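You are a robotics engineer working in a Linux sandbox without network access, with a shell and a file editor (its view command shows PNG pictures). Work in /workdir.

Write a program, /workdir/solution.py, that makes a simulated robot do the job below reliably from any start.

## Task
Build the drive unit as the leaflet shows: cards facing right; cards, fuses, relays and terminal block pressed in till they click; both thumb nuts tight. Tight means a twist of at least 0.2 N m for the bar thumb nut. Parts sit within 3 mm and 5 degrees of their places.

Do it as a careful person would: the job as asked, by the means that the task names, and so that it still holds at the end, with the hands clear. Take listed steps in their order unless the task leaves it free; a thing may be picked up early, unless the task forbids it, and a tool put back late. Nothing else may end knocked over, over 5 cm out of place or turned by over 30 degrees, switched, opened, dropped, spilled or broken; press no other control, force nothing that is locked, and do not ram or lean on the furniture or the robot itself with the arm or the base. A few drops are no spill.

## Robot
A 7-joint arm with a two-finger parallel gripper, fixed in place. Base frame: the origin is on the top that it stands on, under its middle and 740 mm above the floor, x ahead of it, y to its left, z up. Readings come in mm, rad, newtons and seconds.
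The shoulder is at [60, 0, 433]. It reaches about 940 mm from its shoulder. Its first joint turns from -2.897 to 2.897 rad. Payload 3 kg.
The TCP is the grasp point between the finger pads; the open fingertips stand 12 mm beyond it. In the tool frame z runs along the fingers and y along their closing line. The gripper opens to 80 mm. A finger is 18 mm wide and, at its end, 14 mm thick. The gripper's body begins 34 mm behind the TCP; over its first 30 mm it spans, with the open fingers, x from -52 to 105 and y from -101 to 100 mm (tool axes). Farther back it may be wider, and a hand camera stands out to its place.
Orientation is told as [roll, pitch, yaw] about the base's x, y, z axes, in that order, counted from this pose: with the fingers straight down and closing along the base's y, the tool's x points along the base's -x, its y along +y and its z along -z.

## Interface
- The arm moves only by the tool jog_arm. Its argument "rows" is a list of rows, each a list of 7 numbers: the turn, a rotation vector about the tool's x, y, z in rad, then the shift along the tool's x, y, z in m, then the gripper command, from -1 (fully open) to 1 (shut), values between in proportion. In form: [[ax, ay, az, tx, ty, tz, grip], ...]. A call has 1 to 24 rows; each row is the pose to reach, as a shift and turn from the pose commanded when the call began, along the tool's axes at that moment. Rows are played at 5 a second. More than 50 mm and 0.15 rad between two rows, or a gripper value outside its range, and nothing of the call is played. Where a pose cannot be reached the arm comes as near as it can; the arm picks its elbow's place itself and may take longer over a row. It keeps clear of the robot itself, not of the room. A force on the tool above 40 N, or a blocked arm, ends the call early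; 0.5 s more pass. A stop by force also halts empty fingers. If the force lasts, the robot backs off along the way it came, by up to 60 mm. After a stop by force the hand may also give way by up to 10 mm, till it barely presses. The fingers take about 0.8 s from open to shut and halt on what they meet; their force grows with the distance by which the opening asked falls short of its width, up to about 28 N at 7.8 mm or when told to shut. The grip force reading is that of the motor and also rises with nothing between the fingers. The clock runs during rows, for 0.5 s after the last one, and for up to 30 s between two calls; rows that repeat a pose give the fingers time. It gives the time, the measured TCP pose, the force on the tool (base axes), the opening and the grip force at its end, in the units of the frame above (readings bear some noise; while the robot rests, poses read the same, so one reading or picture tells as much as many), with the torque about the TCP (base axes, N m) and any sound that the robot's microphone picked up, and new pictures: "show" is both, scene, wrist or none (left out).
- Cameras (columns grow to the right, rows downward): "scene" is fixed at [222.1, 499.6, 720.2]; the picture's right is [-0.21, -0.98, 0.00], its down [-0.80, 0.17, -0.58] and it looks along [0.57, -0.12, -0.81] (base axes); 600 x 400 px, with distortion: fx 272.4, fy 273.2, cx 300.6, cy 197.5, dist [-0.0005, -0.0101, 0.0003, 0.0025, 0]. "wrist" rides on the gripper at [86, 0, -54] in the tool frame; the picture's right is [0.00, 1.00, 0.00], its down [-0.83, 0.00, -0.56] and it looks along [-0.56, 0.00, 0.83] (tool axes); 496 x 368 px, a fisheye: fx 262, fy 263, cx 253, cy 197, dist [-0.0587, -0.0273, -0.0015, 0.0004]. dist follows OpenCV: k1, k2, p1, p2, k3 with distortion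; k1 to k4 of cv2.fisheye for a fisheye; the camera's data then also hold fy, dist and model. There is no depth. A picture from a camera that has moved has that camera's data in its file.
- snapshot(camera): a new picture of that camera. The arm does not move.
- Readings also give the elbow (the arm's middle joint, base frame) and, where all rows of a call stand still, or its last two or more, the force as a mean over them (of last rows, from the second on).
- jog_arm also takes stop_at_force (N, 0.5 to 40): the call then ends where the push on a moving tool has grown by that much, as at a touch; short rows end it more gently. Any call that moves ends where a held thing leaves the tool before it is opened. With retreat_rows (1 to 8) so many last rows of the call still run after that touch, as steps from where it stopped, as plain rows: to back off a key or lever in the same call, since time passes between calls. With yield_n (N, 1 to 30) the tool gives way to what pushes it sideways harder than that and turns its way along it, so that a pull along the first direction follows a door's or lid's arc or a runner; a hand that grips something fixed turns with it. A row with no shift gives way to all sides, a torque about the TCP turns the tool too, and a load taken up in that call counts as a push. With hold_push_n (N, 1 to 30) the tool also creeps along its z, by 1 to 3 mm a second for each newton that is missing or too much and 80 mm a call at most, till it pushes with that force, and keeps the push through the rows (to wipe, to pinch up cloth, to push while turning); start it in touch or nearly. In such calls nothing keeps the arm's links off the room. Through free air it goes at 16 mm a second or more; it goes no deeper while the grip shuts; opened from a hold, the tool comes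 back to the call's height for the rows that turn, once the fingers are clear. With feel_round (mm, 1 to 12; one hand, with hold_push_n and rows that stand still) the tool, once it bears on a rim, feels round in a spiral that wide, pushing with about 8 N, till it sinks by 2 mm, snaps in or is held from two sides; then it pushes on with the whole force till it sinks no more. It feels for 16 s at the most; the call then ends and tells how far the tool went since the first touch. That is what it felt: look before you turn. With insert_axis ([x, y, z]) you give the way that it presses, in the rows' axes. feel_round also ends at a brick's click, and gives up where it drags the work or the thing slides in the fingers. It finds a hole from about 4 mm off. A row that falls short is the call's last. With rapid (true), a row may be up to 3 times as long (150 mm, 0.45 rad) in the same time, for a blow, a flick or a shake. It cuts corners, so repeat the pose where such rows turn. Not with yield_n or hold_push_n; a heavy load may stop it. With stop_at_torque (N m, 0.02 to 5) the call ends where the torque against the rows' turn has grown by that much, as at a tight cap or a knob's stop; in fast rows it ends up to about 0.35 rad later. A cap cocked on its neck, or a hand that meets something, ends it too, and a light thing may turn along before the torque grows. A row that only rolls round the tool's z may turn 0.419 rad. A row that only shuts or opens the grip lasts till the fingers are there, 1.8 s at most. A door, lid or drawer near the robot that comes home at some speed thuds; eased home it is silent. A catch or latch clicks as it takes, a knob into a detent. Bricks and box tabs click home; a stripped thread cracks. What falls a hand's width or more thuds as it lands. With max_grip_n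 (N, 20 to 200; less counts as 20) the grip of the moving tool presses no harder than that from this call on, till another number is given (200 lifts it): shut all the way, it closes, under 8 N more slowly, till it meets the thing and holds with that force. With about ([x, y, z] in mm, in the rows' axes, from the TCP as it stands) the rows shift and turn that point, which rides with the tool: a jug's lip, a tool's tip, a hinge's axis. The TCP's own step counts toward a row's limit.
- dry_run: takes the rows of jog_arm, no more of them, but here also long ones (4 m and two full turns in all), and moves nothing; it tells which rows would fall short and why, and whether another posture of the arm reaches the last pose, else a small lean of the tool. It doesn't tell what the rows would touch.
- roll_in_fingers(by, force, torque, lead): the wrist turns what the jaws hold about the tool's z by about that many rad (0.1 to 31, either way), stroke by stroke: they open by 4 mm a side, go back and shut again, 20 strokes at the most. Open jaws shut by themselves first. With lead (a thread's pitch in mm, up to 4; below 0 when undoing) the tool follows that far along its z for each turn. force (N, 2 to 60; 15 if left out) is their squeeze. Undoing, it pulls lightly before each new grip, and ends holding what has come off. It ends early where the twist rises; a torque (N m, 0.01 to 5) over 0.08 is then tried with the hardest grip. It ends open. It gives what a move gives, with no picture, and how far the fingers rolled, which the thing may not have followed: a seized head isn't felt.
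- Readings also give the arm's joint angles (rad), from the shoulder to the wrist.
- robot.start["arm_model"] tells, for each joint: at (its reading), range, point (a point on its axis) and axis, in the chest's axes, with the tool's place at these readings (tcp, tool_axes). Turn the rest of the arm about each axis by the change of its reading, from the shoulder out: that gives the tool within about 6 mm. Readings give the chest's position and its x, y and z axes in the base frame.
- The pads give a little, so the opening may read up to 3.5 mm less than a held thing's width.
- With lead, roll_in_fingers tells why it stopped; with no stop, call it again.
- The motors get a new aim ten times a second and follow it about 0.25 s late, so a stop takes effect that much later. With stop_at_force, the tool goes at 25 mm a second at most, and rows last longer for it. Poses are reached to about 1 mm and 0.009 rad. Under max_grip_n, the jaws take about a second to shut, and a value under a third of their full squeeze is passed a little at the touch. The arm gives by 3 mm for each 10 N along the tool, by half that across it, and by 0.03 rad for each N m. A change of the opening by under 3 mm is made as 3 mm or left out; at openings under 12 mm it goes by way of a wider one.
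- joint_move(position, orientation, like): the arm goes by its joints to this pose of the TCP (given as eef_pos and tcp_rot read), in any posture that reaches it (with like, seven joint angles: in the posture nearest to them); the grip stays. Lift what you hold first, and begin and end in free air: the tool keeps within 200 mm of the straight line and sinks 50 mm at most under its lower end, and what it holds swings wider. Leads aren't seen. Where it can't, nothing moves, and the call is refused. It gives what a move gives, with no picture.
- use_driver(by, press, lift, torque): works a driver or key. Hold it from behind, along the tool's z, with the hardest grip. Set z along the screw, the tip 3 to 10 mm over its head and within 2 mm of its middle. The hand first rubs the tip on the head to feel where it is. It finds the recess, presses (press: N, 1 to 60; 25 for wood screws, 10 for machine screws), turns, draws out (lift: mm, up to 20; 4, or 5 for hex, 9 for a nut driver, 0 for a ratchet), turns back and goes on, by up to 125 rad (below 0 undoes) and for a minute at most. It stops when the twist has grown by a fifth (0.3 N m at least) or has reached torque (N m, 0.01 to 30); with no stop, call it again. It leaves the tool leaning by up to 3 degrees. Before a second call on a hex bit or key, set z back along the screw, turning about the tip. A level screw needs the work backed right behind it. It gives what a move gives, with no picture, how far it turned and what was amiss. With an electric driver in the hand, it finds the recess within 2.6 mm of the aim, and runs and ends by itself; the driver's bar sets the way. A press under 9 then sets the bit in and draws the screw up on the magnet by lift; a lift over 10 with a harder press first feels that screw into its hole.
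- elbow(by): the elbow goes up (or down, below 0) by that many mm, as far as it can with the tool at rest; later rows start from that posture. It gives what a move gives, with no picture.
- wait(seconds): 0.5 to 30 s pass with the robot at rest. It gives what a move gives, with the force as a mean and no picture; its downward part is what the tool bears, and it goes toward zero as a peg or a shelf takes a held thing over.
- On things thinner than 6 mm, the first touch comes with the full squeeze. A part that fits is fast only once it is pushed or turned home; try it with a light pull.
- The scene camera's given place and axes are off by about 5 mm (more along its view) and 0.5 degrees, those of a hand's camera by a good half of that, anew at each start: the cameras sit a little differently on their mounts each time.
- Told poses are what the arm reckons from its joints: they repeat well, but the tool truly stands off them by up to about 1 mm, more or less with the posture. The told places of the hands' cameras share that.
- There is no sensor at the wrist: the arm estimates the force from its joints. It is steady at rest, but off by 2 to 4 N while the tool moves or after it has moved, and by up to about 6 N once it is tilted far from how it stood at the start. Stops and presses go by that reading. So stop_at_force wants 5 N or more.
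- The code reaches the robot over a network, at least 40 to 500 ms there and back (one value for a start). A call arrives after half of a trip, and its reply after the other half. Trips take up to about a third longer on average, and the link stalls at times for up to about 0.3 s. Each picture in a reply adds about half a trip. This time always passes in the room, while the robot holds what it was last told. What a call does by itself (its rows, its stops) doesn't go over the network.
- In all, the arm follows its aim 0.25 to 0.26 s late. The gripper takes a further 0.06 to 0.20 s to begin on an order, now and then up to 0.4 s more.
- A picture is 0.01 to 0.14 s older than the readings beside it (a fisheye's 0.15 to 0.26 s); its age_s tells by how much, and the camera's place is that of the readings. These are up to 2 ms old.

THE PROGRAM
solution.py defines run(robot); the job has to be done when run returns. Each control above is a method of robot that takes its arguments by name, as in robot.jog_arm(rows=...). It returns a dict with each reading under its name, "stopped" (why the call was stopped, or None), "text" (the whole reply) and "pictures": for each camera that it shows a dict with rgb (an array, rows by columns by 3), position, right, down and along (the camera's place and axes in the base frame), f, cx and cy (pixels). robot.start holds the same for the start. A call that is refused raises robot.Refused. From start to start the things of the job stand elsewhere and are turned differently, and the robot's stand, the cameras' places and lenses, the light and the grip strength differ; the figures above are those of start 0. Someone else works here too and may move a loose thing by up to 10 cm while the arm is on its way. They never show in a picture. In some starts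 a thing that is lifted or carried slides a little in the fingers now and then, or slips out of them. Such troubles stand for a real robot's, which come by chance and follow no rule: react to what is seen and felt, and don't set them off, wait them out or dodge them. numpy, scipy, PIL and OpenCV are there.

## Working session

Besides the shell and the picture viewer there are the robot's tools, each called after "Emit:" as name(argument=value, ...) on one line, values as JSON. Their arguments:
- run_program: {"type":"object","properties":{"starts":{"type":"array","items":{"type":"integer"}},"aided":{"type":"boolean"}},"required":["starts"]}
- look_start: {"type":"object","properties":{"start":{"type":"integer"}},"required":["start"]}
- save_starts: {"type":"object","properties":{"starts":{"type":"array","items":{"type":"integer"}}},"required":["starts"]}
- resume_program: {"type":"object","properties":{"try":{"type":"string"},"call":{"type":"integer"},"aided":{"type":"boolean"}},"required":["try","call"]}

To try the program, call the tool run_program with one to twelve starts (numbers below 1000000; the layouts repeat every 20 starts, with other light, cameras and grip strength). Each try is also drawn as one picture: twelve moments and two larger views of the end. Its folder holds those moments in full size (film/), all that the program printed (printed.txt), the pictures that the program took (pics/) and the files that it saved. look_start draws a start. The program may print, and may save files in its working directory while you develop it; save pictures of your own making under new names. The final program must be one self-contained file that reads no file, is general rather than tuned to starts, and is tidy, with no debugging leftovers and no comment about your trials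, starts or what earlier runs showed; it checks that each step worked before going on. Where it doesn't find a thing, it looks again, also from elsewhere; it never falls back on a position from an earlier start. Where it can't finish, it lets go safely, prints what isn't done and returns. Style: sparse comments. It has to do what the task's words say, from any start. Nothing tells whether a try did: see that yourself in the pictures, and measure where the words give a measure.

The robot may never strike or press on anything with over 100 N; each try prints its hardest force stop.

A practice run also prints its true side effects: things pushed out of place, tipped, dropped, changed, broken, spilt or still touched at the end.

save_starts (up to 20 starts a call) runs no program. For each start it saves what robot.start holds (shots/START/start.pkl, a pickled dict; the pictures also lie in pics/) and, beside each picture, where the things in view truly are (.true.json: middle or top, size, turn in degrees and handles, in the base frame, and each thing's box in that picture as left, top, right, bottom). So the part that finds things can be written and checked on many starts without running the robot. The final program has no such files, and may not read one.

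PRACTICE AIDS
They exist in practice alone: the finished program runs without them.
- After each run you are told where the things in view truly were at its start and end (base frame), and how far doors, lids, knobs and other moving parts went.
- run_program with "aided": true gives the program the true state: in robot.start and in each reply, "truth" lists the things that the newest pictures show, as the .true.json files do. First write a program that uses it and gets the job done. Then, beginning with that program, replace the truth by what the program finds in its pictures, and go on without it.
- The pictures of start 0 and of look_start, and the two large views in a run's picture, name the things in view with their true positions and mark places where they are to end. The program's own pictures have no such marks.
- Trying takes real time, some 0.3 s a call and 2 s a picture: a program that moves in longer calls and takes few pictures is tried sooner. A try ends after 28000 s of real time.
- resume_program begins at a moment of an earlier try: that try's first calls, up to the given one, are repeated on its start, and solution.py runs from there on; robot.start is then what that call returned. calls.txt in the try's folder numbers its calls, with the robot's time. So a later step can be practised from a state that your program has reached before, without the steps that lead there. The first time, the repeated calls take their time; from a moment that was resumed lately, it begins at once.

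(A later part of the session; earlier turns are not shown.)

```bash
cd /workdir/dev && cat devwrap.py x3.py build.py lib.py ed.py q25.py q20.py drops.py
```

```text
# ================================================================ DEV ONLY
import pickle, time as _time, os, sys, traceback
np.set_printoptions(suppress=True, precision=2, linewidth=250); _U = np.array([1, 1, 1, 1e3, 1e3, 1e3])
import builtins
_log = open('log.txt', 'w')
def print(*a, **k):
    builtins.print(*a, file=_log, flush=True)
    if len(a) == 1 and not a[0].startswith(('===', ' ')): builtins.print(f'[{_n[0]}]', *a, flush=True)
_n = [0]
_skip = ('time', 'eef_pos', 'tcp_rot', 'ft_force', 'ft_torque', 'grip_width', 'finger_force', 'joint angles', 'elbow', 'chest position', 'chest axes', "joints allow a turn about the tool's z of", 'mean force')
class _Spy:
    def __init__(s, robot): s._r = robot; s.Refused = robot.Refused; s.start = robot.start; s.n = 0; s.job = None; s.t0 = _time.time(); s.log = open('states.pkl', 'wb')
    def __getattr__(s, name):
        def f(**kw):
            s.n += 1; _n[0] = s.n; t = _time.time()
            try: r = getattr(s._r, name)(**kw)
            except s.Refused as e: print(s.n, name, 'REFUSED', e); raise
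            if name == 'dry_run': print(s.n, 'dry', r['text'][:200].replace('\n', '|'), f'{_time.time()-t:.1f}s'); return r
            j = s.job; K = inv(j.chassis.pose); who = [x.name for x in traceback.extract_stack()[:-1] if x.name in vars(Job)]
            extra = '|'.join(l for l in r['text'].split('\n') if l.split(':')[0] not in _skip and 'picture' not in l and 'stops so far' not in l)
            held = [p for p in j.parts if p.carrier is j.arm]; old = j.arm.reply; j.arm.reply = r
            where = ('seat', (twist_of(inv(j.chassis.pose @ held[0].seat) @ held[0].pose) * _U).round(1)) if held else ('tcp', apply(K, r['eef_pos']).round(1))
            print(s.n, f"{r['time']:.0f}s", '.'.join(who[-2:]), name[:4] if name != 'jog_arm' else len(kw['rows']), *where, 'F', (K[:3, :3] @ r['ft_force']).round(1), 'w', r['grip_width'],
                  *(['q', np.round(r['joint angles'], 1)] if who and who[-1] in ('go', 'withdraw') else []), *(['T', np.round(r['ft_torque'], 2)] if 'tighten' in who else []), extra[:330], flush=True)
            T = [t for t in r.get('truth', []) if 'centre' in t]
            if who and who[-1] in ('tighten', 'run_down') and T: t = min(T, key=lambda t: np.linalg.norm(np.subtract(t['centre'], r['eef_pos']))); print('   nut', t['centre'], t['yaw'])
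            if who and who[-1] in ('recover', 'hunt') and T: print('   truth', [(t['name'], t['centre'], t['yaw'], t.get('tilt')) for t in T if min(np.linalg.norm(apply(p.pose, p.hull.mean(0)) - t['centre']) for p in j.parts) > 12])
            j.arm.reply = old; pickle.dump(dict(_state(j), n=s.n), s.log); s.log.flush()
            return r
        return f
def _state(j): return dict(flags=[(p.lost, p.leaning, p.blocked) for p in j.parts], mount=j.mount, things=[('arm' if t.carrier is j.arm else j.things.index(t.carrier) if t.carrier else None, t.local) for t in j.things], opening=j.arm.opening, grasp=j.grasp and (j.grasp.pose, j.grasp.width), doubt=j.grip_doubt and (j.things.index(j.grip_doubt.thing), j.grip_doubt.expected, j.grip_doubt.information))
_likeness = Evidence.likeness
def likeness(*a):
    r = _likeness(*a); print('   colour', round(r, 2)); return r
Evidence.likeness = likeness
_look, _fit, _support, _choose = Job.look, fit, support, Job.choose_grasp
def look(j):
    v = _look(j); s = j.arm.robot; r = j.arm.reply
    pickle.dump(dict(pic=r['pictures']['wrist'], r={k: x for k, x in r.items() if k != 'pictures'}, state=_state(j), who=[x.name for x in traceback.extract_stack() if x.name in vars(Job)]), open(f'v{s.n:04d}.pkl', 'wb')); return v
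def fit(view, things, doubts, scales):
    t = _time.time(); H = _fit(view, things, doubts, scales)
    print('   fit', *[f'{d.thing.name} {(d.shift * _U).round(1)}' for d in doubts], f'{_time.time()-t:.1f}s'); return H
def support(view, others, thing, *a):
    r = _support(view, others, thing, *a); print('   like', thing.name, (r * 100).round().astype(int)); return r
def choose(j, part, *a, **k):
    g = _choose(j, part, *a, **k); print('   grasp', g and (Rotation.from_matrix((g.pose @ inv(DOWN))[:3, :3]).as_euler('ZXY', degrees=True).round(), g.pose[:3, 3].round(1), g.width)); return g
Job.look, Job.choose_grasp = look, choose
_init, _install, _find, _cal = Job.__init__, Job.install, Job.find_kit, Job.calibrate
def init(j, robot):
    _init(j, robot); robot.job = j
def find(j):
    if not RESUME: return _find(j)
    st = _resumed(); j.mount = st['mount']; j.arm.opening = st['opening']; j.arm.robot.n = st['n']
    for t, (c, l) in zip(j.things, st['things']): t.carrier, t.local = (None if c is None else j.arm if c == 'arm' else j.things[c]), l
    for p, f in zip(j.parts, st.get('flags', ())): p.lost, p.leaning, p.blocked = f
    if st['grasp']:
        j.grasp = Grasp(*st['grasp'], 0); j.grip_doubt = Doubt(j.things[st['doubt'][0]], np.ones(6)); j.grip_doubt.expected, j.grip_doubt.information = st['doubt'][1:]
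    if 'experiment' in globals(): experiment(j); raise Trouble('experiment over')
def _resumed():
    f = open(RESUME[0] + '/states.pkl', 'rb'); last = None
    with contextlib.suppress(EOFError):
        while True:
            st = pickle.load(f)
            if st['n'] > RESUME[1]: return dict(st, n=RESUME[1], opening=last["opening"])
            last = st
    return last
def cal(j):
    if not RESUME: _cal(j); print('MOUNT', twist_of(j.mount) * _U, 'board', twist_of(j.board.pose))
def install(j, part):
    k = j.parts.index(part); s = j.arm.robot
    if part.carrier is j.chassis and not (RESUME and 'again' in globals() and k == again) or ONLY and k not in ONLY: part.skipped = True; return
    print(f'=== part {k} {part.name} call {s.n} real {_time.time()-s.t0:.0f}s cpu {_time.process_time():.0f}s')
    j.arm.robot.skip = False
    return _install(j, part)
_withdraw = Job.withdraw
def withdraw(j):
    if j.arm.robot.__dict__.get('last') != j.arm.robot.n: _withdraw(j)
    j.arm.robot.last = j.arm.robot.n
Job.__init__, Job.install, Job.find_kit, Job.calibrate, Job.withdraw = init, install, find, cal, withdraw
_run = run
def run(robot):
    s = _Spy(robot)
    if RESUME: s.start = dict(pickle.load(open(RESUME[0] + '/start.pkl', 'rb')), **{k: v for k, v in robot.start.items() if k not in ('pictures', 'arm_model')}); s.last = RESUME[1]
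    pickle.dump(s.start, open('start.pkl', 'wb'))
    _run(s); print(f'END real {_time.time()-s.t0:.0f}s cpu {_time.process_time():.0f}s')
    sys.stdout.flush()

# drop each listed part once at a row of its carry
_align, _inst2 = Job.align, Job.install
_done = set()
def align(j, part, base, place, entry):
    k = j.parts.index(part); a = j.arm
    if k in DROPS and k not in _done:
        _done.add(k)
        way = j.route(j.relief(part), a.pose, base.pose @ place @ at(z=entry + 50) @ inv(part.local), part, j.grasp)
        way = [pose for p, q in zip([a.pose] + way, way) for pose in between(p, q, 40, .125)[1:]]
        n = DROPS[k] if DROPS[k] >= 1 else int(DROPS[k] * len(way)); n = min(n, len(way) - 1)
        if n > 20: a.follow(way[:n - 20]); way = way[n - 20:]; n = 20
        rows = a.rows(way[:n + 2])
        for r in rows[n:]: r[6] = 1 - (j.grasp.width + 8) / 40
        a.call('jog_arm', rows=rows); a.stay(); print(f'DROP {k} {part.name} at row {n} of {len(way)}')
        raise Trouble('it slipped out of the fingers')
    return _align(j, part, base, place, entry)
def install2(j, part):
    try: _inst2(j, part)
    except Trouble as t:
        print(f'FAILED {j.parts.index(part)} {t}'); j.give_up(part)
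Job.align, Job.install = align, install2
_run2 = run
def run(robot):
    global DROPS
    import zlib
    r = np.random.default_rng(zlib.crc32(robot.start['pictures']['scene']['rgb'].tobytes()))
    DROPS = {k: MODE(r) for k in WHICH}
    _run2(robot)
import sys,os
D=os.path.dirname(os.path.abspath(__file__))
a=dict(x.split('=') for x in sys.argv[1:] if '=' in x)
s=''.join(open(f'{D}/{f}.py').read() for f in ('core','model','eyes','arm','plan','job'))
s=''.join(l for l in s.splitlines(True) if 'compare.last' not in l)
if 'final' not in sys.argv:
    s+=f"\n\nONLY = {a.get('only','None')}\nRESUME = {(('/workdir/runs/'+a['resume'].split(':')[0], int(a['resume'].split(':')[1])) if 'resume' in a else None)!r}\n"+open(f'{D}/devwrap.py').read()
    if 'extra' in a: s+=open(f"{D}/{a['extra']}").read()
compile(s,'solution.py','exec'); open(f'{D}/../solution.py','w').write(s); print(len(s.splitlines()),'lines')
import os,pickle,time
D=os.path.dirname(os.path.abspath(__file__))
from scipy.linalg import block_diag
for f in ('core','model','eyes','arm','plan','job'):
    if os.path.exists(f'{D}/{f}.py'): exec(compile(open(f'{D}/{f}.py').read(),f'{f}.py','exec'))
from vis import load,save,gam
from kits import kit
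np.set_printoptions(suppress=True,precision=2,linewidth=200); U=np.array([1,1,1,1e3,1e3,1e3])
def toolpose(r):
    T=frame(r['eef_pos']); T[:3,:3]=Rotation.from_euler('xyz',r['tcp_rot']).as_matrix()@DOWN[:3,:3]; return T
def world(i):
    x,y,a=kit(i); b=Thing('board',board_solids(),None,at(x,y,0,a)); c=Thing('chassis',chassis_solids(),b,at()); return [b,c]+[Part(k,b,h,s) for k,h,s in LEAFLET]
L0={}
def view(f,mount=np.eye(4)):
    d=load(f); l=L0.setdefault(d['pic']['f'],Lens(d['pic'])); return View(d['pic'],l,mount,Thing('hand',hand_mask(d['r']['grip_width']),None,toolpose(d['r'])))
def show(v,things,z=3,box=(0,0,496,368),plain=False):
    box=np.clip(np.array(box).astype(int),0,v.lens.shape[::-1]*2); dep,lab,_=render(v.lens,v.bodies(things),1,box)
    im=cv2.resize(gam(v.rgb[box[1]:box[3],box[0]:box[2]],.7),None,fx=z,fy=z,interpolation=cv2.INTER_CUBIC)
    if plain: return im
    for ax in (0,1):
        vv,u=np.nonzero(np.diff(lab,axis=1-ax)); k=(u+vv)%2==0; u,vv=u[k],vv[k]
        im[np.clip(((vv+.5+.5*ax)*z/2).astype(int),0,im.shape[0]-1),np.clip(((u+.5+.5*(1-ax))*z/2).astype(int),0,im.shape[1]-1)]=(255,0,255)
    return im
def rec(f):
    """view and things as the run believed them when the picture was taken"""
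    d=load(f); st=d['state']; v=view(f,st['mount']); T=world(0)
    for t,(c,l) in zip(T,st['things']): t.carrier,t.local=(v.hand if c=='arm' else None if c is None else T[c]),l
    return v,T
def around(v,p,w=80,h=80):
    c=v.lens.project(apply(inv(v.camera)@p.pose,p.hull.mean(0))); c=np.clip(c,(w,h),(496-w,368-h)); return np.r_[c-(w,h),c+(w,h)].round()
def sub(f,*pairs):
    s=open(f).read()
    for a,b in zip(pairs[::2],pairs[1::2]):
        assert a in s,(f,a)
        s=s.replace(a,b)
    open(f,'w').write(s)
def cut(f,a,b,new):
    s=open(f).read(); i=s.index(a); j=s.index(b,i) if b else len(s); open(f,'w').write(s[:i]+new+s[j:])
from lib import *
import sys,glob,re
NAME={'fuse':'cartridge fuse','relay':'brake relay','terminal block':'terminal block','capacitor':'smoothing capacitor','fan':'cooling fan','processor card':'processor card','axis card':'axis driver card','clamp bar':'card clamp bar','thumb nut':'bar thumb nut'}
def cases(pat):
    for f in sorted(glob.glob(f'/workdir/runs/{pat}*/log.txt')):
        run=f[14:-8]; last=0; L=open(f).read().split('\n'); drops=[]
        for l in L:
            if re.match(r'\d+ ',l): last=int(l.split()[0])
            if l.startswith('DROP'): drops.append((int(l.split()[1]),last))
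        V=sorted(glob.glob(f'/workdir/runs/{run}/v*.pkl'))
        for k,n in drops:
            vs=[]
            for g in V:
                if int(g[-8:-4])>n:
                    if 'hunt' not in load(g)['who'] or len(vs)>=12: break
                    vs.append(g)
            yield run,k,n,vs
def true_of(k,vs):
    """truth entry of the dropped part: the one of its name that no other believed part explains"""
    for g in vs:
        d=load(g); v,T=rec(g); p=T[2+k]
        c=[t for t in d['r']['truth'] if t['name']==NAME[p.name] and all(np.linalg.norm(apply(o.pose,o.middle)-t['centre'])>7 for o in T[2:] if o is not p and o.kind is p.kind)]
        if c: return min(c,key=lambda t:np.linalg.norm(apply(p.pose,p.middle)-t['centre']))
if __name__=='__main__':
    ims=[]; want=eval(sys.argv[2])
    for run,k,n,vs in cases(sys.argv[1]):
        if k not in want: continue
        t=true_of(k,vs)
        if not t: print(run,k,'unseen'); continue
        best=None
        for g in vs:
            v,T=rec(g); P=apply(inv(v.camera),t['centre']); uv=v.lens.project(P); s=np.linalg.norm(P)+np.linalg.norm(uv-(248,150))
            if best is None or s<best[0]: best=s,v,uv,T
        _,v,uv,T=best; c=np.clip(uv,(70,60),(426,308)).round(); im=show(v,T,2,np.r_[c-(70,60),c+(70,60)],True).copy()
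        cv2.putText(im,f'{run[9:]}:{k}',(4,16),0,.6,(255,255,0),2); ims.append(im)
        print(run,k,apply(inv(T[0].pose),t['centre']).round(),'yaw',t['yaw'],'tilt',t['tilt'],t['foot_top_z'])
    while len(ims)%5: ims.append(ims[0]*0)
    save('q8',np.vstack([np.hstack(ims[i:i+5]) for i in range(0,len(ims),5)]))
"""offline hunt on recorded hunt views"""
from lib import *
import sys,glob
run,k,lo,hi=sys.argv[1],*map(int,sys.argv[2:5])
fs=[f for f in sorted(glob.glob(f'../runs/{run}/v*.pkl')) if lo<=int(f[-8:-4])<=hi]
v,T=rec(fs[0]); j=Job.__new__(Job); j.things=T; j.board,j.chassis,j.parts=T[0],T[1],T[2:]; j.leaflet=Thing('leaflet',BEHIND_BOARD,j.board,at())
it=iter(fs); j.go=lambda g:None; j.look=lambda:rec(next(it))[0]
t=time.time(); p=j.parts[k]; j.hunt(p); print(apply(p.pose,(p.hull.min(0)+p.hull.max(0))/2),time.time()-t)
import re,sys,glob,collections
for f in sorted(sum((glob.glob(f'/workdir/runs/{p}*/log.txt') for p in sys.argv[1:]),[])):
    print(f[14:-8]); txt=open(f).read()
    for sec in txt.split('=== part ')[1:]:
        k=sec.split()[0]; out=[]; last='0'
        for l in sec.split('\n'):
            if re.match(r'\d+ ',l): last=l.split()[0]
            if l.startswith('DROP'): out.append(f'@{last} drop '+l.split('row ')[1].replace(' of ','/'))
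            elif l.startswith('   hunted'): out.append('H'+re.sub(r'\s+',' ',l[l.rindex('['):]))
            elif 'trying again' in l and not (out and 'drop' in out[-1]): out.append(l.split(': ')[1].split(';')[0].replace('no grasp was found','nograsp'))
            elif l.startswith('FAILED'): out.append('FAILED')
        o=[]
        for x in out:
            if o and o[-1][0]==x: o[-1][1]+=1
            else: o.append([x,1])
        if o: print(' ',k,sec.split()[1][:5],' | '.join(x+(f' x{n}' if n>1 else '') for x,n in o)[:330])
```

```bash
cd /workdir/runs && ls | tr '\n' ' '; echo; grep -l "left the tool" */log.txt | grep -v ^021; grep -h -B1 -A1 "left the tool" $(ls -d */log.txt | grep -v ^021) | cut -c1-220 | head -40; cd ../dev; python3 drops.py 021 | cut -c1-200
```

```text
002_start7 003_start11 004_start11 005_start5 006_start16 007_start2 008_start5 009_start5 010_start2 011_start2 012_start0 013_start1 014_start1 015_start0 015_start2 016_start0 016_start12 016_start2 016_start5 017_start5 018_start10 018_start12 018_start14 018_start15 018_start3 018_start4 019_start1 019_start11 019_start12 019_start13 019_start14 019_start17 019_start18 019_start5 019_start6 019_start7 019_start8 019_start9 020_start0 020_start13 020_start18 020_start19 020_start8 020_start9 021_start12 021_start2 021_start3 021_start5 
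019_start11/log.txt
90 146s fetch.pick 3 seat [184.1   9.7   9.4   4.    1.5  -1.8] F [-1.3 -3.5 -3.7] w 21.4 
91 148s align.go 11 seat [116.8   5.5  50.8   0.   -8.4  -0.9] F [ 1.2 -2.9 -0.3] w 0.0 q [ 0.2  0.8  0.3  1.9 -0.4  0.5 -1.7] stopped in row 5: the held thing left the tool; the commanded pose is now the measured one
relay: it slipped out of the fingers; trying again
021_start12
  0 fuse @22 drop 1/16 | H[ 195.1 -106.23 13.86 0. -0.04 0.06] | it is not where it was | H[ 198.44 -105.94 23.25 0.05 -2.99 0. ] | nograsp x10 | FAILED
  1 fuse @87 drop 1/16 | H[ 272.11 -100.6 13.56 -0.06 -2.19 2.2 ] | nograsp x11 | FAILED
  2 relay @147 drop 1/11 | H[177.17 -47.47 8.1 0. -0. -0. ]
  3 relay @212 drop 1/12 | H[-113.19 -117.93 8.31 0. -0. -1. ] | it is not where it was | it was not found x10 | FAILED
  4 termi @383 drop 3/9 | H[188.48 -1.04 8.23 0. -0. -0.01]
  5 capac @432 drop 3/9 | H[174.92 88.83 21.94 -1.21 1.14 1.28] | nograsp x11 | FAILED
  6 fan @583 drop 3/10 | H[245.37 75.17 8.42 -0. 0.01 0.01]
  7 proce @635 drop 3/13 | FAILED
  8 axis nograsp x12 | FAILED
  10 axis @827 drop 2/12 | H[-198.02 66.38 20.72 0.12 1.52 -0.11] | nograsp x11 | FAILED
  11 axis nograsp x12 | FAILED
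  12 axis @930 drop 3/15 | H[68.09 -7.21 19.48 0. 0.04 -2.05] | H[249.48 8.27 9.85 0.01 0. 1.29] | it was not found | H[ 62.99 167.61 53.71 -0.15 -1.69 -0.16] | nograsp x10 | FAILED
  13 clamp @1010 drop 1/11 | H[ 0.39 -119.39 16.03 0. 0. -0. ] | it slipped out of the fingers | H[ -3.8 -93.4 21.42 -1.54 0.01 0.03] | nograsp x10 | FAILED
  14 thumb @1084 drop 2/9 | H[312.09 -45.94 7.98 0. -0. -0. ]
  15 thumb @1202 drop 4/9 | H[269.96 22.21 7.61 -0.01 0. -1.31]
021_start2
  0 fuse @22 drop 4/16 | H[121.45 -99.15 13.24 0.04 -2.21 -2.2 ] | nograsp x11 | FAILED
  1 fuse @82 drop 4/16 | H[160.94 -89.68 8.03 -0. -0. 0.07]
  2 relay @132 drop 2/11 | H[-228.62 -55.24 8.23 -0. -0. 0.97] | H[-315.78 62.85 22.11 -1.1 -1.37 1.37] | nograsp x10 | FAILED
  3 relay @206 drop 1/12 | H[188.54 -48.6 8.65 -0. -0. -0.01]
  4 termi @254 drop 4/9 | H[175.94 -9.41 8.44 -0. 0. 0. ] | it is not where it was | H[239.43 41.57 7.9 -0. 0. 0.01]
  5 capac @309 drop 1/9 | H[205.11 88.89 8. 0. -0. -0. ]
  6 fan @364 drop 1/11 | H[280.02 88.24 8.05 -0. 0. 0.01]
  7 proce @414 drop 3/13 | FAILED
  8 axis nograsp x12 | FAILED
  9 axis nograsp x12 | FAILED
  10 axis @591 drop 4/12 | H[40.25 14.55 20.39 -0.03 0.04 -1.66] | H[133.49 -49.26 19.73 0.04 -0.04 -1.59] | it was not found | H[-147.64 60.14 13.36 -0. -1.33 -0.05] | nograsp x10 | FAILED
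  11 axis nograsp x12 | FAILED
  12 axis @682 drop 1/15 | H[-211.93 -60.34 7.96 -0.01 0.05 -0. ] | nograsp x11 | FAILED
  13 clamp @1160 drop 3/11 | H[ -8.82 -91.56 7.5 -0. 0. -0.01] | nograsp x11 | FAILED
  14 thumb @1222 drop 2/10 | H[304.97 -37.86 8.08 -0. -0. -1.17]
  15 thumb @1340 drop 3/9 | H[281.05 28.97 8.75 -0. 0. -1.27]
021_start3
  0 fuse @22 drop 2/16 | H[157.04 -97.98 8.36 -0. -0. 0.01] | nograsp x11 | FAILED
  1 fuse @81 drop 2/16 | H[ 25.4 -108.55 7.61 -0. 0. -0.43] | H[-11.14 -64.88 36.18 2.15 0.26 -2.01] | H[ 16.11 175.96 51.07 0. -0.02 -0.37] | nograsp x11 | FAILED
  2 relay @145 drop 2/11 | H[185.59 -28.53 19.23 1.17 -1.24 1.16] | nograsp x11 | FAILED
  3 relay @203 drop 4/12 | H[173.17 -43.19 18.87 -0.03 -1.15 -0.05]
  4 termi @247 drop 3/9 | H[186.81 -0.03 8.57 -0. 0. 0.01] | it is not where it was | H[282.36 -17.54 8.19 0. 0. 0. ]
  5 capac @309 drop 1/9 | H[206.23 89.65 8.01 0. -0. -0. ]
  6 fan @360 drop 3/10 | H[240.63 73.39 8.21 -0. 0.01 -0. ]
  7 proce @411 drop 1/13 | FAILED
  8 axis @521 drop 3/12 | FAILED
  9 axis nograsp x12 | FAILED
  10 axis nograsp x12 | FAILED
  12 axis nograsp x12 | FAILED
  13 clamp @787 drop 1/11 | H[ -0.15 -114.61 8.51 0. 0. 0.01] | nograsp x11 | FAILED
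  14 thumb @850 drop 1/9 | H[ 41.79 -99.21 22.18 -2.03 -0.36 -2.03] | it was not found | H[-243.6 41.73 27.56 3.1 0.24 -0.01] | nograsp x10 | FAILED
  15 thumb @2532 drop 2/9 | H[312.21 17.38 7.99 0. 0. 0. ]
021_start5
  0 fuse @23 drop 1/16 | H[ 201.81 -105.66 8.36 -0. -0. 0.05] | it is not where it was | H[ 197.06 -107.11 15.99 -0. 0. 0.03] | it is not where it was | H[ 202.33 -105.29 7.92 -0. -0. 0.07] | it is no
  1 fuse @110 drop 3/16 | H[215.06 -65.31 8.68 -0.01 -0. 0.28] | nograsp x11 | FAILED
  2 relay @180 drop 3/11 | FAILED
  3 relay nograsp x12 | FAILED
  4 termi nograsp x12 | FAILED
  5 capac @417 drop 2/9 | H[216.11 83.97 23.22 0.14 1.57 -0.15] | nograsp x11 | FAILED
  6 fan @487 drop 4/11 | H[263.01 -5.06 15.5 -1.07 -1.29 -1.07] | nograsp x11 | FAILED
  7 proce @546 drop 3/13 | H[-277.06 53.16 8.4 0.11 -0. 3.13] | nograsp x10 | FAILED
  8 axis nograsp x12 | FAILED
  10 axis @683 drop 2/12 | H[-196.36 82.26 22.88 0.31 1.57 -0.29] | nograsp x11 | FAILED
  12 axis @785 drop 2/14 | H[-200.95 -53.39 17.21 0.03 1.48 -0.02] | nograsp x11 | FAILED
  13 clamp @866 drop 2/11 | H[ -7.91 -95.85 8.29 -0. -0. 0. ] | nograsp x11 | FAILED
  14 thumb nograsp x12 | FAILED
  15 thumb @959 drop 4/6 | H[313.39 57.73 9.72 0.02 0.02 -1.5 ] | it did not go in x2
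```

```bash
cd /workdir/runs && grep -H "trying again" $(ls -d 01[6-9]*/printed.txt 020*/printed.txt) | cut -c1-120 | head -40; grep -il "left the tool" */printed.txt */calls.txt | head; ls 020_start0 | head -20; head -c 600 020_start0/calls.txt; tail -3 020_start0/log.txt | cut -c1-200
```

```text
019_start11/printed.txt:[61] fuse: it did not go in; trying again
019_start11/printed.txt:[91] relay: it slipped out of the fingers; trying again
019_start12/printed.txt:[60] fuse: it did not go in; trying again
019_start17/printed.txt:[150] terminal block: it did not go in; trying again
019_start9/printed.txt:[511] thumb nut: a pose was out of reach; trying again
019_start9/printed.txt:[519] thumb nut: a pose was out of reach; trying again
019_start9/printed.txt:[527] thumb nut: a pose was out of reach; trying again
019_start9/printed.txt:[535] thumb nut: a pose was out of reach; trying again
019_start9/printed.txt:[543] thumb nut: a pose was out of reach; trying again
019_start9/printed.txt:[551] thumb nut: a pose was out of reach; trying again
019_start9/printed.txt:[559] thumb nut: a pose was out of reach; trying again
019_start9/printed.txt:[567] thumb nut: a pose was out of reach; trying again
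019_start9/printed.txt:[575] thumb nut: a pose was out of reach; trying again
019_start9/printed.txt:[583] thumb nut: a pose was out of reach; trying again
019_start9/printed.txt:[591] thumb nut: a pose was out of reach; trying again
019_start9/printed.txt:[599] thumb nut: a pose was out of reach; trying again
009_start5/printed.txt
calls.txt
film
film.png
log.txt
pics
printed.txt
solution.py
start.pkl
states.pkl
v0003.pkl
v0005.pkl
v0007.pkl
v0009.pkl
v0011.pkl
v0015.pkl
v0017.pkl
v0024.pkl
v0026.pkl
v0043.pkl
v0045.pkl
1 1.5 s jog_arm
2 4.0 s jog_arm
3 4.8 s jog_arm
4 11.6 s jog_arm
5 12.4 s jog_arm
6 17.3 s jog_arm
7 18.1 s jog_arm
8 22.6 s jog_arm
9 23.4 s jog_arm
10 28.1 s jog_arm
11 28.9 s jog_arm
12 31.4 s jog_arm
13 31.5 s dry_run
14 35.3 s jog_arm
15 36.1 s jog_arm
16 39.1 s jog_arm
17 39.9 s jog_arm
18 41.7 s jog_arm
19 43.1 s jog_arm
20 44.4 s jog_arm
21 45.8 s jog_arm
22 49.6 s jog_arm
23 51.6 s jog_arm
24 52.5 s jog_arm
25 54.1 s jog_arm
26 54.9 s jog_arm
27 56.7 s jog_arm
28 57.5 s jog_arm
29 58.3 s jog_arm
30 59.1 s jog_arm
31 59.9 s jog_arm
32 60.7 s jog_arm
33 61.5 s jog_arm
34 62.3 s jog_arm
643 1072s withdraw.go 6 tcp [  0.2 -19.9 190.6] F [ 1.6 -1.4 -0.2] w 31.6 q [ 0.2  0.3  0.2  2.4 -0.2  0.4 -0.2] 
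The drive unit is built.
END real 1046s cpu 79s
```

```bash
cd /workdir/dev && python3 build.py
```

```text
1460 lines
```

Emit:
run_program(starts=[22,25,32,34,21,23,27,28], aided=true)

```text
start 22: the program ran to its end; ended at 1183 s after 634 calls; force stops 0; side effects: none; picture: runs/022_start22/film.png
truly, at the start (base frame, mm): smoothing capacitor middle [535.0, 469.0, 32.0], turned 45.0 degrees; cooling fan middle [588.0, 522.0, 33.0], turned 45.0 degrees; card clamp bar middle [540.0, 174.0, 20.0], turned 45.0 degrees; cartridge fuse middle [670.0, 328.0, 21.0], turned 45.0 degrees; cartridge fuse middle [716.0, 373.0, 21.0], turned 45.0 degrees; brake relay middle [624.0, 366.0, 26.0], turned 45.0 degrees; brake relay middle [666.0, 409.0, 26.0], turned 45.0 degrees; terminal block middle [592.0, 427.0, 20.0], turned 45.0 degrees; processor card middle [189.0, 81.0, 44.0], turned 45.0 degrees; axis driver card middle [229.0, 120.0, 44.0], turned 45.0 degrees; axis driver card middle [265.0, 157.0, 44.0], turned 45.0 degrees; axis driver card middle [273.0, 2.0, 44.0], turned 45.0 degrees; axis driver card middle [310.0, 38.0, 44.0], turned 45.0 degrees; axis driver card middle [347.0, 75.0, 44.0], turned 45.0 degrees; bar thumb nut middle [708.0, 451.0, 16.0], turned 45.0 degrees; bar thumb nut middle [662.0, 497.0, 16.0], turned 45.0 degrees
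truly, at the end (base frame, mm): smoothing capacitor middle [490.0, 355.0, 43.0], turned 45.0 degrees; cooling fan middle [524.0, 375.0, 44.0], turned 45.0 degrees; card clamp bar middle [414.0, 248.0, 96.0], turned 45.0 degrees; cartridge fuse middle [419.0, 148.0, 28.0], turned 45.0 degrees; cartridge fuse middle [461.0, 190.0, 28.0], turned 45.0 degrees; brake relay middle [501.0, 230.0, 37.0], turned 45.0 degrees; brake relay middle [532.0, 262.0, 37.0], turned 45.0 degrees; terminal block middle [570.0, 300.0, 31.0], turned 45.0 degrees; processor card middle [366.0, 200.0, 55.0], turned 45.0 degrees; axis driver card middle [387.0, 221.0, 55.0], turned 45.0 degrees; axis driver card middle [426.0, 260.0, 55.0], turned 45.0 degrees; axis driver card middle [407.0, 241.0, 55.0], turned 45.0 degrees; axis driver card middle [445.0, 279.0, 55.0], turned 45.0 degrees; axis driver card middle [464.0, 298.0, 55.0], turned 45.0 degrees; bar thumb nut middle [346.0, 180.0, 108.0], turned 72.0 degrees; bar thumb nut middle [481.0, 315.0, 108.0], turned 23.0 degrees
[483] thumb nut: it is not where it was; trying again
[634] The drive unit is built.
[634] END real 1628s cpu 124s

start 25: the program ran to its end; ended at 1189 s after 651 calls; force stops 0; side effects: none; picture: runs/022_start25/film.png
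truly, at the start (base frame, mm): smoothing capacitor middle [710.0, -97.0, 32.0], turned 0.0 degrees; cooling fan middle [785.0, -97.0, 33.0], turned 0.0 degrees; card clamp bar middle [505.0, -309.0, 20.0], turned 0.0 degrees; cartridge fuse middle [705.0, -292.0, 21.0], turned 0.0 degrees; cartridge fuse middle [770.0, -292.0, 21.0], turned 0.0 degrees; brake relay middle [700.0, -232.0, 26.0], turned 0.0 degrees; brake relay middle [760.0, -232.0, 26.0], turned 0.0 degrees; terminal block middle [720.0, -167.0, 20.0], turned 0.0 degrees; processor card middle [191.0, -127.0, 44.0], turned 0.0 degrees; axis driver card middle [246.0, -127.0, 44.0], turned 0.0 degrees; axis driver card middle [298.0, -127.0, 44.0], turned 0.0 degrees; axis driver card middle [194.0, -242.0, 44.0], turned 0.0 degrees; axis driver card middle [246.0, -242.0, 44.0], turned 0.0 degrees; axis driver card middle [298.0, -242.0, 44.0], turned 0.0 degrees; bar thumb nut middle [820.0, -232.0, 16.0], turned 0.0 degrees; bar thumb nut middle [820.0, -167.0, 16.0], turned 0.0 degrees
truly, at the end (base frame, mm): smoothing capacitor middle [597.0, -145.0, 43.0], turned 0.0 degrees; cooling fan middle [635.0, -155.0, 44.0], turned 0.0 degrees; card clamp bar middle [468.0, -167.0, 96.0], turned 0.0 degrees; cartridge fuse middle [401.0, -241.0, 28.0], turned 0.0 degrees; cartridge fuse middle [461.0, -241.0, 28.0], turned 0.0 degrees; brake relay middle [517.0, -241.0, 37.0], turned 0.0 degrees; brake relay middle [561.0, -241.0, 37.0], turned 0.0 degrees; terminal block middle [615.0, -241.0, 31.0], turned 0.0 degrees; processor card middle [400.0, -167.0, 55.0], turned 0.0 degrees; axis driver card middle [430.0, -167.0, 55.0], turned 0.0 degrees; axis driver card middle [484.0, -167.0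, 55.0], turned 0.0 degrees; axis driver card middle [457.0, -167.0, 55.0], turned 0.0 degrees; axis driver card middle [511.0, -167.0, 55.0], turned 0.0 degrees; axis driver card middle [538.0, -167.0, 55.0], turned 0.0 degrees; bar thumb nut middle [372.0, -167.0, 108.0], turned -25.0 degrees; bar thumb nut middle [563.0, -167.0, 108.0], turned -25.0 degrees
[336] axis card: it did not go in; trying again
[651] The drive unit is built.
[651] END real 1627s cpu 114s

start 32: the program ran to its end; ended at 1060 s after 633 calls; force stops 0; side effects: none; picture: runs/022_start32/film.png
truly, at the start (base frame, mm): smoothing capacitor middle [606.0, 398.0, 32.0], turned 45.0 degrees; cooling fan middle [659.0, 451.0, 33.0], turned 45.0 degrees; card clamp bar middle [611.0, 103.0, 20.0], turned 45.0 degrees; cartridge fuse middle [740.0, 257.0, 21.0], turned 45.0 degrees; cartridge fuse middle [786.0, 303.0, 21.0], turned 45.0 degrees; brake relay middle [694.0, 296.0, 26.0], turned 45.0 degrees; brake relay middle [737.0, 338.0, 26.0], turned 45.0 degrees; terminal block middle [663.0, 356.0, 20.0], turned 45.0 degrees; processor card middle [260.0, 10.0, 44.0], turned 45.0 degrees; axis driver card middle [299.0, 49.0, 44.0], turned 45.0 degrees; axis driver card middle [336.0, 86.0, 44.0], turned 45.0 degrees; axis driver card middle [344.0, -69.0, 44.0], turned 45.0 degrees; axis driver card middle [381.0, -32.0, 44.0], turned 45.0 degrees; axis driver card middle [417.0, 4.0, 44.0], turned 45.0 degrees; bar thumb nut middle [779.0, 380.0, 16.0], turned 45.0 degrees; bar thumb nut middle [733.0, 426.0, 16.0], turned 45.0 degrees
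truly, at the end (base frame, mm): smoothing capacitor middle [561.0, 284.0, 43.0], turned 45.0 degrees; cooling fan middle [595.0, 303.0, 44.0], turned 44.0 degrees; card clamp bar middle [485.0, 177.0, 96.0], turned 45.0 degrees; cartridge fuse middle [489.0, 77.0, 28.0], turned 45.0 degrees; cartridge fuse middle [532.0, 120.0, 28.0], turned 45.0 degrees; brake relay middle [572.0, 160.0, 37.0], turned 45.0 degrees; brake relay middle [603.0, 191.0, 37.0], turned 45.0 degrees; terminal block middle [641.0, 229.0, 31.0], turned 45.0 degrees; processor card middle [437.0, 129.0, 55.0], turned 45.0 degrees; axis driver card middle [458.0, 150.0, 55.0], turned 45.0 degrees; axis driver card middle [496.0, 189.0, 55.0], turned 45.0 degrees; axis driver card middle [477.0, 170.0, 55.0], turned 45.0 degrees; axis driver card middle [515.0, 208.0, 56.0], turned 45.0 degrees; axis driver card middle [535.0, 227.0, 55.0], turned 45.0 degrees; bar thumb nut middle [417.0, 109.0, 108.0], turned 21.0 degrees; bar thumb nut middle [552.0, 244.0, 108.0], turned 17.0 degrees
[633] The drive unit is built.
[633] END real 1474s cpu 117s

start 34: the program ran to its end; ended at 1184 s after 650 calls; force stops 0; side effects: none; picture: runs/022_start34/film.png
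truly, at the start (base frame, mm): smoothing capacitor middle [710.0, -97.0, 32.0], turned 0.0 degrees; cooling fan middle [785.0, -97.0, 33.0], turned 0.0 degrees; card clamp bar middle [505.0, -309.0, 20.0], turned 0.0 degrees; cartridge fuse middle [705.0, -292.0, 21.0], turned 0.0 degrees; cartridge fuse middle [770.0, -292.0, 21.0], turned 0.0 degrees; brake relay middle [700.0, -232.0, 26.0], turned 0.0 degrees; brake relay middle [760.0, -232.0, 26.0], turned 0.0 degrees; terminal block middle [720.0, -167.0, 20.0], turned 0.0 degrees; processor card middle [191.0, -127.0, 44.0], turned 0.0 degrees; axis driver card middle [246.0, -127.0, 44.0], turned 0.0 degrees; axis driver card middle [298.0, -127.0, 44.0], turned 0.0 degrees; axis driver card middle [194.0, -242.0, 44.0], turned 0.0 degrees; axis driver card middle [246.0, -242.0, 44.0], turned 0.0 degrees; axis driver card middle [298.0, -242.0, 44.0], turned 0.0 degrees; bar thumb nut middle [820.0, -232.0, 16.0], turned 0.0 degrees; bar thumb nut middle [820.0, -167.0, 16.0], turned 0.0 degrees
truly, at the end (base frame, mm): smoothing capacitor middle [597.0, -147.0, 43.0], turned 0.0 degrees; cooling fan middle [635.0, -156.0, 44.0], turned 0.0 degrees; card clamp bar middle [468.0, -168.0, 96.0], turned 0.0 degrees; cartridge fuse middle [401.0, -242.0, 28.0], turned 0.0 degrees; cartridge fuse middle [461.0, -242.0, 28.0], turned 0.0 degrees; brake relay middle [517.0, -242.0, 37.0], turned 0.0 degrees; brake relay middle [561.0, -242.0, 37.0], turned 0.0 degrees; terminal block middle [615.0, -242.0, 31.0], turned 0.0 degrees; processor card middle [400.0, -168.0, 55.0], turned 0.0 degrees; axis driver card middle [430.0, -168.0, 55.0], turned 0.0 degrees; axis driver card middle [484.0, -168.0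, 55.0], turned 0.0 degrees; axis driver card middle [457.0, -168.0, 55.0], turned 0.0 degrees; axis driver card middle [511.0, -168.0, 56.0], turned 0.0 degrees; axis driver card middle [538.0, -168.0, 55.0], turned 0.0 degrees; bar thumb nut middle [372.0, -168.0, 108.0], turned -24.0 degrees; bar thumb nut middle [563.0, -168.0, 108.0], turned -26.0 degrees
[650] The drive unit is built.
[650] END real 1597s cpu 123s

start 21: the program ran to its end; ended at 1106 s after 675 calls; force stops 0; side effects: none; picture: runs/022_start21/film.png
truly, at the start (base frame, mm): smoothing capacitor middle [571.0, 433.0, 32.0], turned 45.0 degrees; cooling fan middle [624.0, 486.0, 33.0], turned 45.0 degrees; card clamp bar middle [576.0, 139.0, 20.0], turned 45.0 degrees; cartridge fuse middle [705.0, 292.0, 21.0], turned 45.0 degrees; cartridge fuse middle [751.0, 338.0, 21.0], turned 45.0 degrees; brake relay middle [659.0, 331.0, 26.0], turned 45.0 degrees; brake relay middle [701.0, 373.0, 26.0], turned 45.0 degrees; terminal block middle [627.0, 391.0, 20.0], turned 45.0 degrees; processor card middle [225.0, 45.0, 44.0], turned 45.0 degrees; axis driver card middle [264.0, 84.0, 44.0], turned 45.0 degrees; axis driver card middle [301.0, 121.0, 44.0], turned 45.0 degrees; axis driver card middle [308.0, -34.0, 44.0], turned 45.0 degrees; axis driver card middle [345.0, 3.0, 44.0], turned 45.0 degrees; axis driver card middle [382.0, 40.0, 44.0], turned 45.0 degrees; bar thumb nut middle [744.0, 416.0, 16.0], turned 45.0 degrees; bar thumb nut middle [698.0, 462.0, 16.0], turned 45.0 degrees
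truly, at the end (base frame, mm): smoothing capacitor middle [525.0, 320.0, 43.0], turned 45.0 degrees; cooling fan middle [559.0, 339.0, 44.0], turned 45.0 degrees; card clamp bar middle [449.0, 213.0, 96.0], turned 45.0 degrees; cartridge fuse middle [454.0, 113.0, 28.0], turned 45.0 degrees; cartridge fuse middle [497.0, 155.0, 28.0], turned 45.0 degrees; brake relay middle [536.0, 195.0, 37.0], turned 45.0 degrees; brake relay middle [567.0, 226.0, 37.0], turned 45.0 degrees; terminal block middle [606.0, 264.0, 31.0], turned 45.0 degrees; processor card middle [401.0, 165.0, 55.0], turned 45.0 degrees; axis driver card middle [423.0, 186.0, 55.0], turned 45.0 degrees; axis driver card middle [461.0, 224.0, 55.0], turned 45.0 degrees; axis driver card middle [442.0, 205.0, 55.0], turned 45.0 degrees; axis driver card middle [480.0, 243.0, 55.0], turned 45.0 degrees; axis driver card middle [499.0, 262.0, 56.0], turned 45.0 degrees; bar thumb nut middle [381.0, 145.0, 108.0], turned 20.0 degrees; bar thumb nut middle [516.0, 280.0, 108.0], turned 22.0 degrees
[675] The drive unit is built.
[675] END real 1514s cpu 115s

start 23: the program ran to its end; ended at 1172 s after 659 calls; force stops 0; side effects: none; picture: runs/022_start23/film.png
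truly, at the start (base frame, mm): smoothing capacitor middle [571.0, 434.0, 32.0], turned 45.0 degrees; cooling fan middle [624.0, 487.0, 33.0], turned 45.0 degrees; card clamp bar middle [576.0, 139.0, 20.0], turned 45.0 degrees; cartridge fuse middle [705.0, 292.0, 21.0], turned 45.0 degrees; cartridge fuse middle [751.0, 338.0, 21.0], turned 45.0 degrees; brake relay middle [659.0, 331.0, 26.0], turned 45.0 degrees; brake relay middle [701.0, 373.0, 26.0], turned 45.0 degrees; terminal block middle [627.0, 391.0, 20.0], turned 45.0 degrees; processor card middle [225.0, 45.0, 44.0], turned 45.0 degrees; axis driver card middle [264.0, 84.0, 44.0], turned 45.0 degrees; axis driver card middle [301.0, 121.0, 44.0], turned 45.0 degrees; axis driver card middle [308.0, -34.0, 44.0], turned 45.0 degrees; axis driver card middle [345.0, 3.0, 44.0], turned 45.0 degrees; axis driver card middle [382.0, 40.0, 44.0], turned 45.0 degrees; bar thumb nut middle [744.0, 416.0, 16.0], turned 45.0 degrees; bar thumb nut middle [698.0, 462.0, 16.0], turned 45.0 degrees
truly, at the end (base frame, mm): smoothing capacitor middle [526.0, 319.0, 43.0], turned 44.0 degrees; cooling fan middle [560.0, 339.0, 44.0], turned 45.0 degrees; card clamp bar middle [450.0, 213.0, 96.0], turned 45.0 degrees; cartridge fuse middle [454.0, 113.0, 28.0], turned 45.0 degrees; cartridge fuse middle [497.0, 155.0, 28.0], turned 45.0 degrees; brake relay middle [536.0, 195.0, 37.0], turned 45.0 degrees; brake relay middle [568.0, 226.0, 37.0], turned 45.0 degrees; terminal block middle [606.0, 264.0, 31.0], turned 45.0 degrees; processor card middle [402.0, 165.0, 55.0], turned 45.0 degrees; axis driver card middle [423.0, 186.0, 55.0], turned 45.0 degrees; axis driver card middle [461.0, 224.0, 55.0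], turned 45.0 degrees; axis driver card middle [442.0, 205.0, 56.0], turned 45.0 degrees; axis driver card middle [480.0, 243.0, 55.0], turned 45.0 degrees; axis driver card middle [499.0, 262.0, 56.0], turned 45.0 degrees; bar thumb nut middle [382.0, 145.0, 108.0], turned 21.0 degrees; bar thumb nut middle [517.0, 280.0, 108.0], turned 21.0 degrees
[659] The drive unit is built.
[659] END real 1632s cpu 114s

start 27: the program ran to its end; ended at 215 s after 125 calls; force stops 0; side effects: none; picture: runs/022_start27/film.png
truly, at the start (base frame, mm): smoothing capacitor middle [571.0, 433.0, 32.0], turned 45.0 degrees; cooling fan middle [624.0, 486.0, 33.0], turned 45.0 degrees; card clamp bar middle [576.0, 139.0, 20.0], turned 45.0 degrees; cartridge fuse middle [705.0, 292.0, 21.0], turned 45.0 degrees; cartridge fuse middle [751.0, 338.0, 21.0], turned 45.0 degrees; brake relay middle [659.0, 331.0, 26.0], turned 45.0 degrees; brake relay middle [701.0, 373.0, 26.0], turned 45.0 degrees; terminal block middle [627.0, 391.0, 20.0], turned 45.0 degrees; processor card middle [225.0, 45.0, 44.0], turned 45.0 degrees; axis driver card middle [264.0, 84.0, 44.0], turned 45.0 degrees; axis driver card middle [301.0, 121.0, 44.0], turned 45.0 degrees; axis driver card middle [308.0, -34.0, 44.0], turned 45.0 degrees; axis driver card middle [345.0, 3.0, 44.0], turned 45.0 degrees; axis driver card middle [382.0, 40.0, 44.0], turned 45.0 degrees; bar thumb nut middle [744.0, 416.0, 16.0], turned 45.0 degrees; bar thumb nut middle [698.0, 462.0, 16.0], turned 45.0 degrees
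truly, at the end (base frame, mm): smoothing capacitor middle [571.0, 433.0, 32.0], turned 45.0 degrees; cooling fan middle [624.0, 487.0, 33.0], turned 45.0 degrees; card clamp bar middle [576.0, 139.0, 20.0], turned 45.0 degrees; cartridge fuse middle [454.0, 113.0, 28.0], turned 45.0 degrees; cartridge fuse middle [496.0, 155.0, 28.0], turned 45.0 degrees; brake relay middle [536.0, 195.0, 37.0], turned 45.0 degrees; brake relay middle [701.0, 373.0, 26.0], turned 45.0 degrees; terminal block middle [627.0, 391.0, 20.0], turned 45.0 degrees; processor card middle [225.0, 45.0, 44.0], turned 45.0 degrees; axis driver card middle [264.0, 84.0, 44.0], turned 45.0 degrees; axis driver card middle [301.0, 121.0, 44.0], turned 45.0 degrees; axis driver card middle [309.0, -34.0, 44.0], turned 45.0 degrees; axis driver card middle [345.0, 3.0, 44.0], turned 45.0 degrees; axis driver card middle [382.0, 40.0, 44.0], turned 45.0 degrees; bar thumb nut middle [744.0, 416.0, 16.0], turned 45.0 degrees; bar thumb nut middle [698.0, 462.0, 16.0], turned 45.0 degrees
[95] relay: no grasp was found; trying again
[97] relay: no grasp was found; trying again
[99] relay: no grasp was found; trying again
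[101] relay: no grasp was found; trying again
[103] relay: no grasp was found; trying again
[105] relay: no grasp was found; trying again
[107] relay: no grasp was found; trying again
[109] relay: no grasp was found; trying again
[111] relay: no grasp was found; trying again
[113] relay: no grasp was found; trying again
[115] relay: no grasp was found; trying again
[117] relay: no grasp was found; trying again
[125] Stopped, as the relay could not be fitted. Not fitted: relay, terminal block, capacitor, fan, processor card, axis card, axis card, axis card, axis card, axis card, clamp bar, thumb nut, thumb nut.
[125] END real 268s cpu 38s

start 28: the program ran to its end; ended at 1301 s after 685 calls; force stops 0; side effects: none; picture: runs/022_start28/film.png
truly, at the start (base frame, mm): smoothing capacitor middle [571.0, 433.0, 32.0], turned 45.0 degrees; cooling fan middle [624.0, 486.0, 33.0], turned 45.0 degrees; card clamp bar middle [576.0, 139.0, 20.0], turned 45.0 degrees; cartridge fuse middle [705.0, 292.0, 21.0], turned 45.0 degrees; cartridge fuse middle [751.0, 338.0, 21.0], turned 45.0 degrees; brake relay middle [659.0, 331.0, 26.0], turned 45.0 degrees; brake relay middle [701.0, 373.0, 26.0], turned 45.0 degrees; terminal block middle [627.0, 391.0, 20.0], turned 45.0 degrees; processor card middle [225.0, 45.0, 44.0], turned 45.0 degrees; axis driver card middle [264.0, 84.0, 44.0], turned 45.0 degrees; axis driver card middle [301.0, 121.0, 44.0], turned 45.0 degrees; axis driver card middle [308.0, -34.0, 44.0], turned 45.0 degrees; axis driver card middle [345.0, 3.0, 44.0], turned 45.0 degrees; axis driver card middle [382.0, 40.0, 44.0], turned 45.0 degrees; bar thumb nut middle [744.0, 416.0, 16.0], turned 45.0 degrees;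 bar thumb nut middle [698.0, 462.0, 16.0], turned 45.0 degrees
truly, at the end (base frame, mm): smoothing capacitor middle [524.0, 318.0, 43.0], turned 48.0 degrees; cooling fan middle [558.0, 338.0, 44.0], turned 45.0 degrees; card clamp bar middle [448.0, 211.0, 96.0], turned 45.0 degrees; cartridge fuse middle [453.0, 112.0, 28.0], turned 45.0 degrees; cartridge fuse middle [495.0, 154.0, 28.0], turned 45.0 degrees; brake relay middle [535.0, 194.0, 37.0], turned 45.0 degrees; brake relay middle [566.0, 225.0, 37.0], turned 45.0 degrees; terminal block middle [604.0, 263.0, 31.0], turned 44.0 degrees; processor card middle [400.0, 164.0, 55.0], turned 45.0 degrees; axis driver card middle [421.0, 185.0, 55.0], turned 45.0 degrees; axis driver card middle [460.0, 223.0, 56.0], turned 45.0 degrees; axis driver card middle [440.0, 204.0, 55.0], turned 45.0 degrees; axis driver card middle [479.0, 242.0, 55.0], turned 45.0 degrees; axis driver card middle [497.0, 261.0, 55.0], turned 45.0 degrees; bar thumb nut middle [380.0, 144.0, 108.0], turned 16.0 degrees; bar thumb nut middle [515.0, 279.0, 108.0], turned 17.0 degrees
[68] relay: it is not where it was; trying again
[431] axis card: it did not go in; trying again
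[685] The drive unit is built.
[685] END real 1863s cpu 148s
```

```bash
cd /workdir/runs; grep -n -A14 "=== part 3" 022_start27/log.txt | cut -c1-260; grep -B7 "=== part 3" 022_start27/log.txt | cut -c1-220; grep -h "grasp" 022_start27/log.txt | head -4;  grep -h -A4 "=== part 3" 022_start2[138]/log.txt | cut -c1-200
```

```text
144:=== part 3 relay call 95 real 222s cpu 23s
145-   grasp None
146-   grasp None
147-   grasp None
148-   grasp None
149-relay: no grasp was found; trying again
150-96 172s install.recover 1 tcp [  0.3 -20.2 190.5] F [-1.   0.  -0.5] w 27.6 
151-   truth []
152-97 173s install.recover 1 tcp [  0.3 -20.2 190.5] F [-1.1  0.2 -0.3] w 27.6 
153-   truth []
154-   grasp None
155-   grasp None
156-   grasp None
157-   grasp None
158-relay: no grasp was found; trying again
89 160s insert.lower 1 seat [-0.1  0.6  3.4 -1.6  2.7  0.4] F [-6.2  6.4 13. ] w 21.6 
90 160s insert.lower 1 seat [-0.1  0.7  0.5 -1.6  2.7  0.4] F [-6.   6.  10.1] w 21.6 heard: snap
91 161s insert.lower 1 seat [-0.1  0.7 -0.  -3.6  0.7  0.4] F [-6.8  6.6 12.1] w 21.6 
92 162s insert.lower 1 seat [-0.2  0.7 -0.1 -3.6  0.7  0.4] F [-3.2  5.   3.4] w 21.6 
93 164s insert.let_go 1 tcp [ 10.6 -55.4  49.4] F [-1.1  0.4  0.8] w 27.6 
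94 166s insert.let_go 3 tcp [ 10.9 -56.9  73. ] F [-1.8  0.5  0.9] w 27.6 
95 170s withdraw.go 16 tcp [  0.2 -20.1 190.5] F [-1.3  0.  -0.3] w 27.6 q [ 0.4  0.3  0.1  2.4 -0.   0.4 -0.3] 
=== part 3 relay call 95 real 222s cpu 23s
12 34s fetch.choose_grasp 1 tcp [-101.9    0.3  167.6] F [-0.4  0.2  0.1] w 20.0 
   grasp (array([ 0.,  8., -0.]), array([-0. , -1.7, 16.9]), 10)
40 80s fetch.choose_grasp 1 tcp [  0.6 -20.4 189.6] F [-0.8  1.8  0. ] w 19.6 
   grasp (array([ -0.,   8., -10.]), array([-2.1, -1.6, 16.7]), 10)
=== part 3 relay call 90 real 189s cpu 23s
91 149s fetch.choose_grasp 1 tcp [ -0.2 -20.1 189.6] F [ 0.2  0.6 -1.2] w 31.6 
92 dry every row is in reach 0.2s
   grasp (array([90.,  0.,  0.]), array([-0., -0., 36.]), 22)
93 153s pick.go 16 tcp [254.9 -46.5 104.8] F [-1.8 -0.4 -1.1] w 31.6 q [ 0.3  1.1  0.3  1.2 -0.3  0.8 -1.7] 
--
=== part 3 relay call 95 real 207s cpu 23s
96 158s fetch.choose_grasp 1 tcp [  0.7 -20.4 189.9] F [-0.5 -0.2 -0.1] w 31.5 
97 dry every row is in reach 0.6s
   grasp (array([90.,  0.,  0.]), array([-0., -0., 36.]), 22)
98 162s pick.go 16 tcp [253.6 -46.4 104.4] F [ 0.4 -0.  -0.2] w 31.5 q [ 0.4  1.1  0.2  1.3 -0.2  0.8 -1.7] 
--
=== part 3 relay call 105 real 264s cpu 43s
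106 213s fetch.choose_grasp 1 tcp [  0.5 -19.9 189.7] F [-1.1  2.1 -1.7] w 32.5 
107 dry every row is in reach 0.3s
   grasp (array([90.,  0.,  0.]), array([-0., -0., 36.]), 22)
108 217s pick.go 16 tcp [254.3 -48.3 105.4] F [-2.3  2.3 -1.6] w 32.5 q [ 0.3  1.1  0.3  1.2 -0.4  0.9 -1.6] 
```

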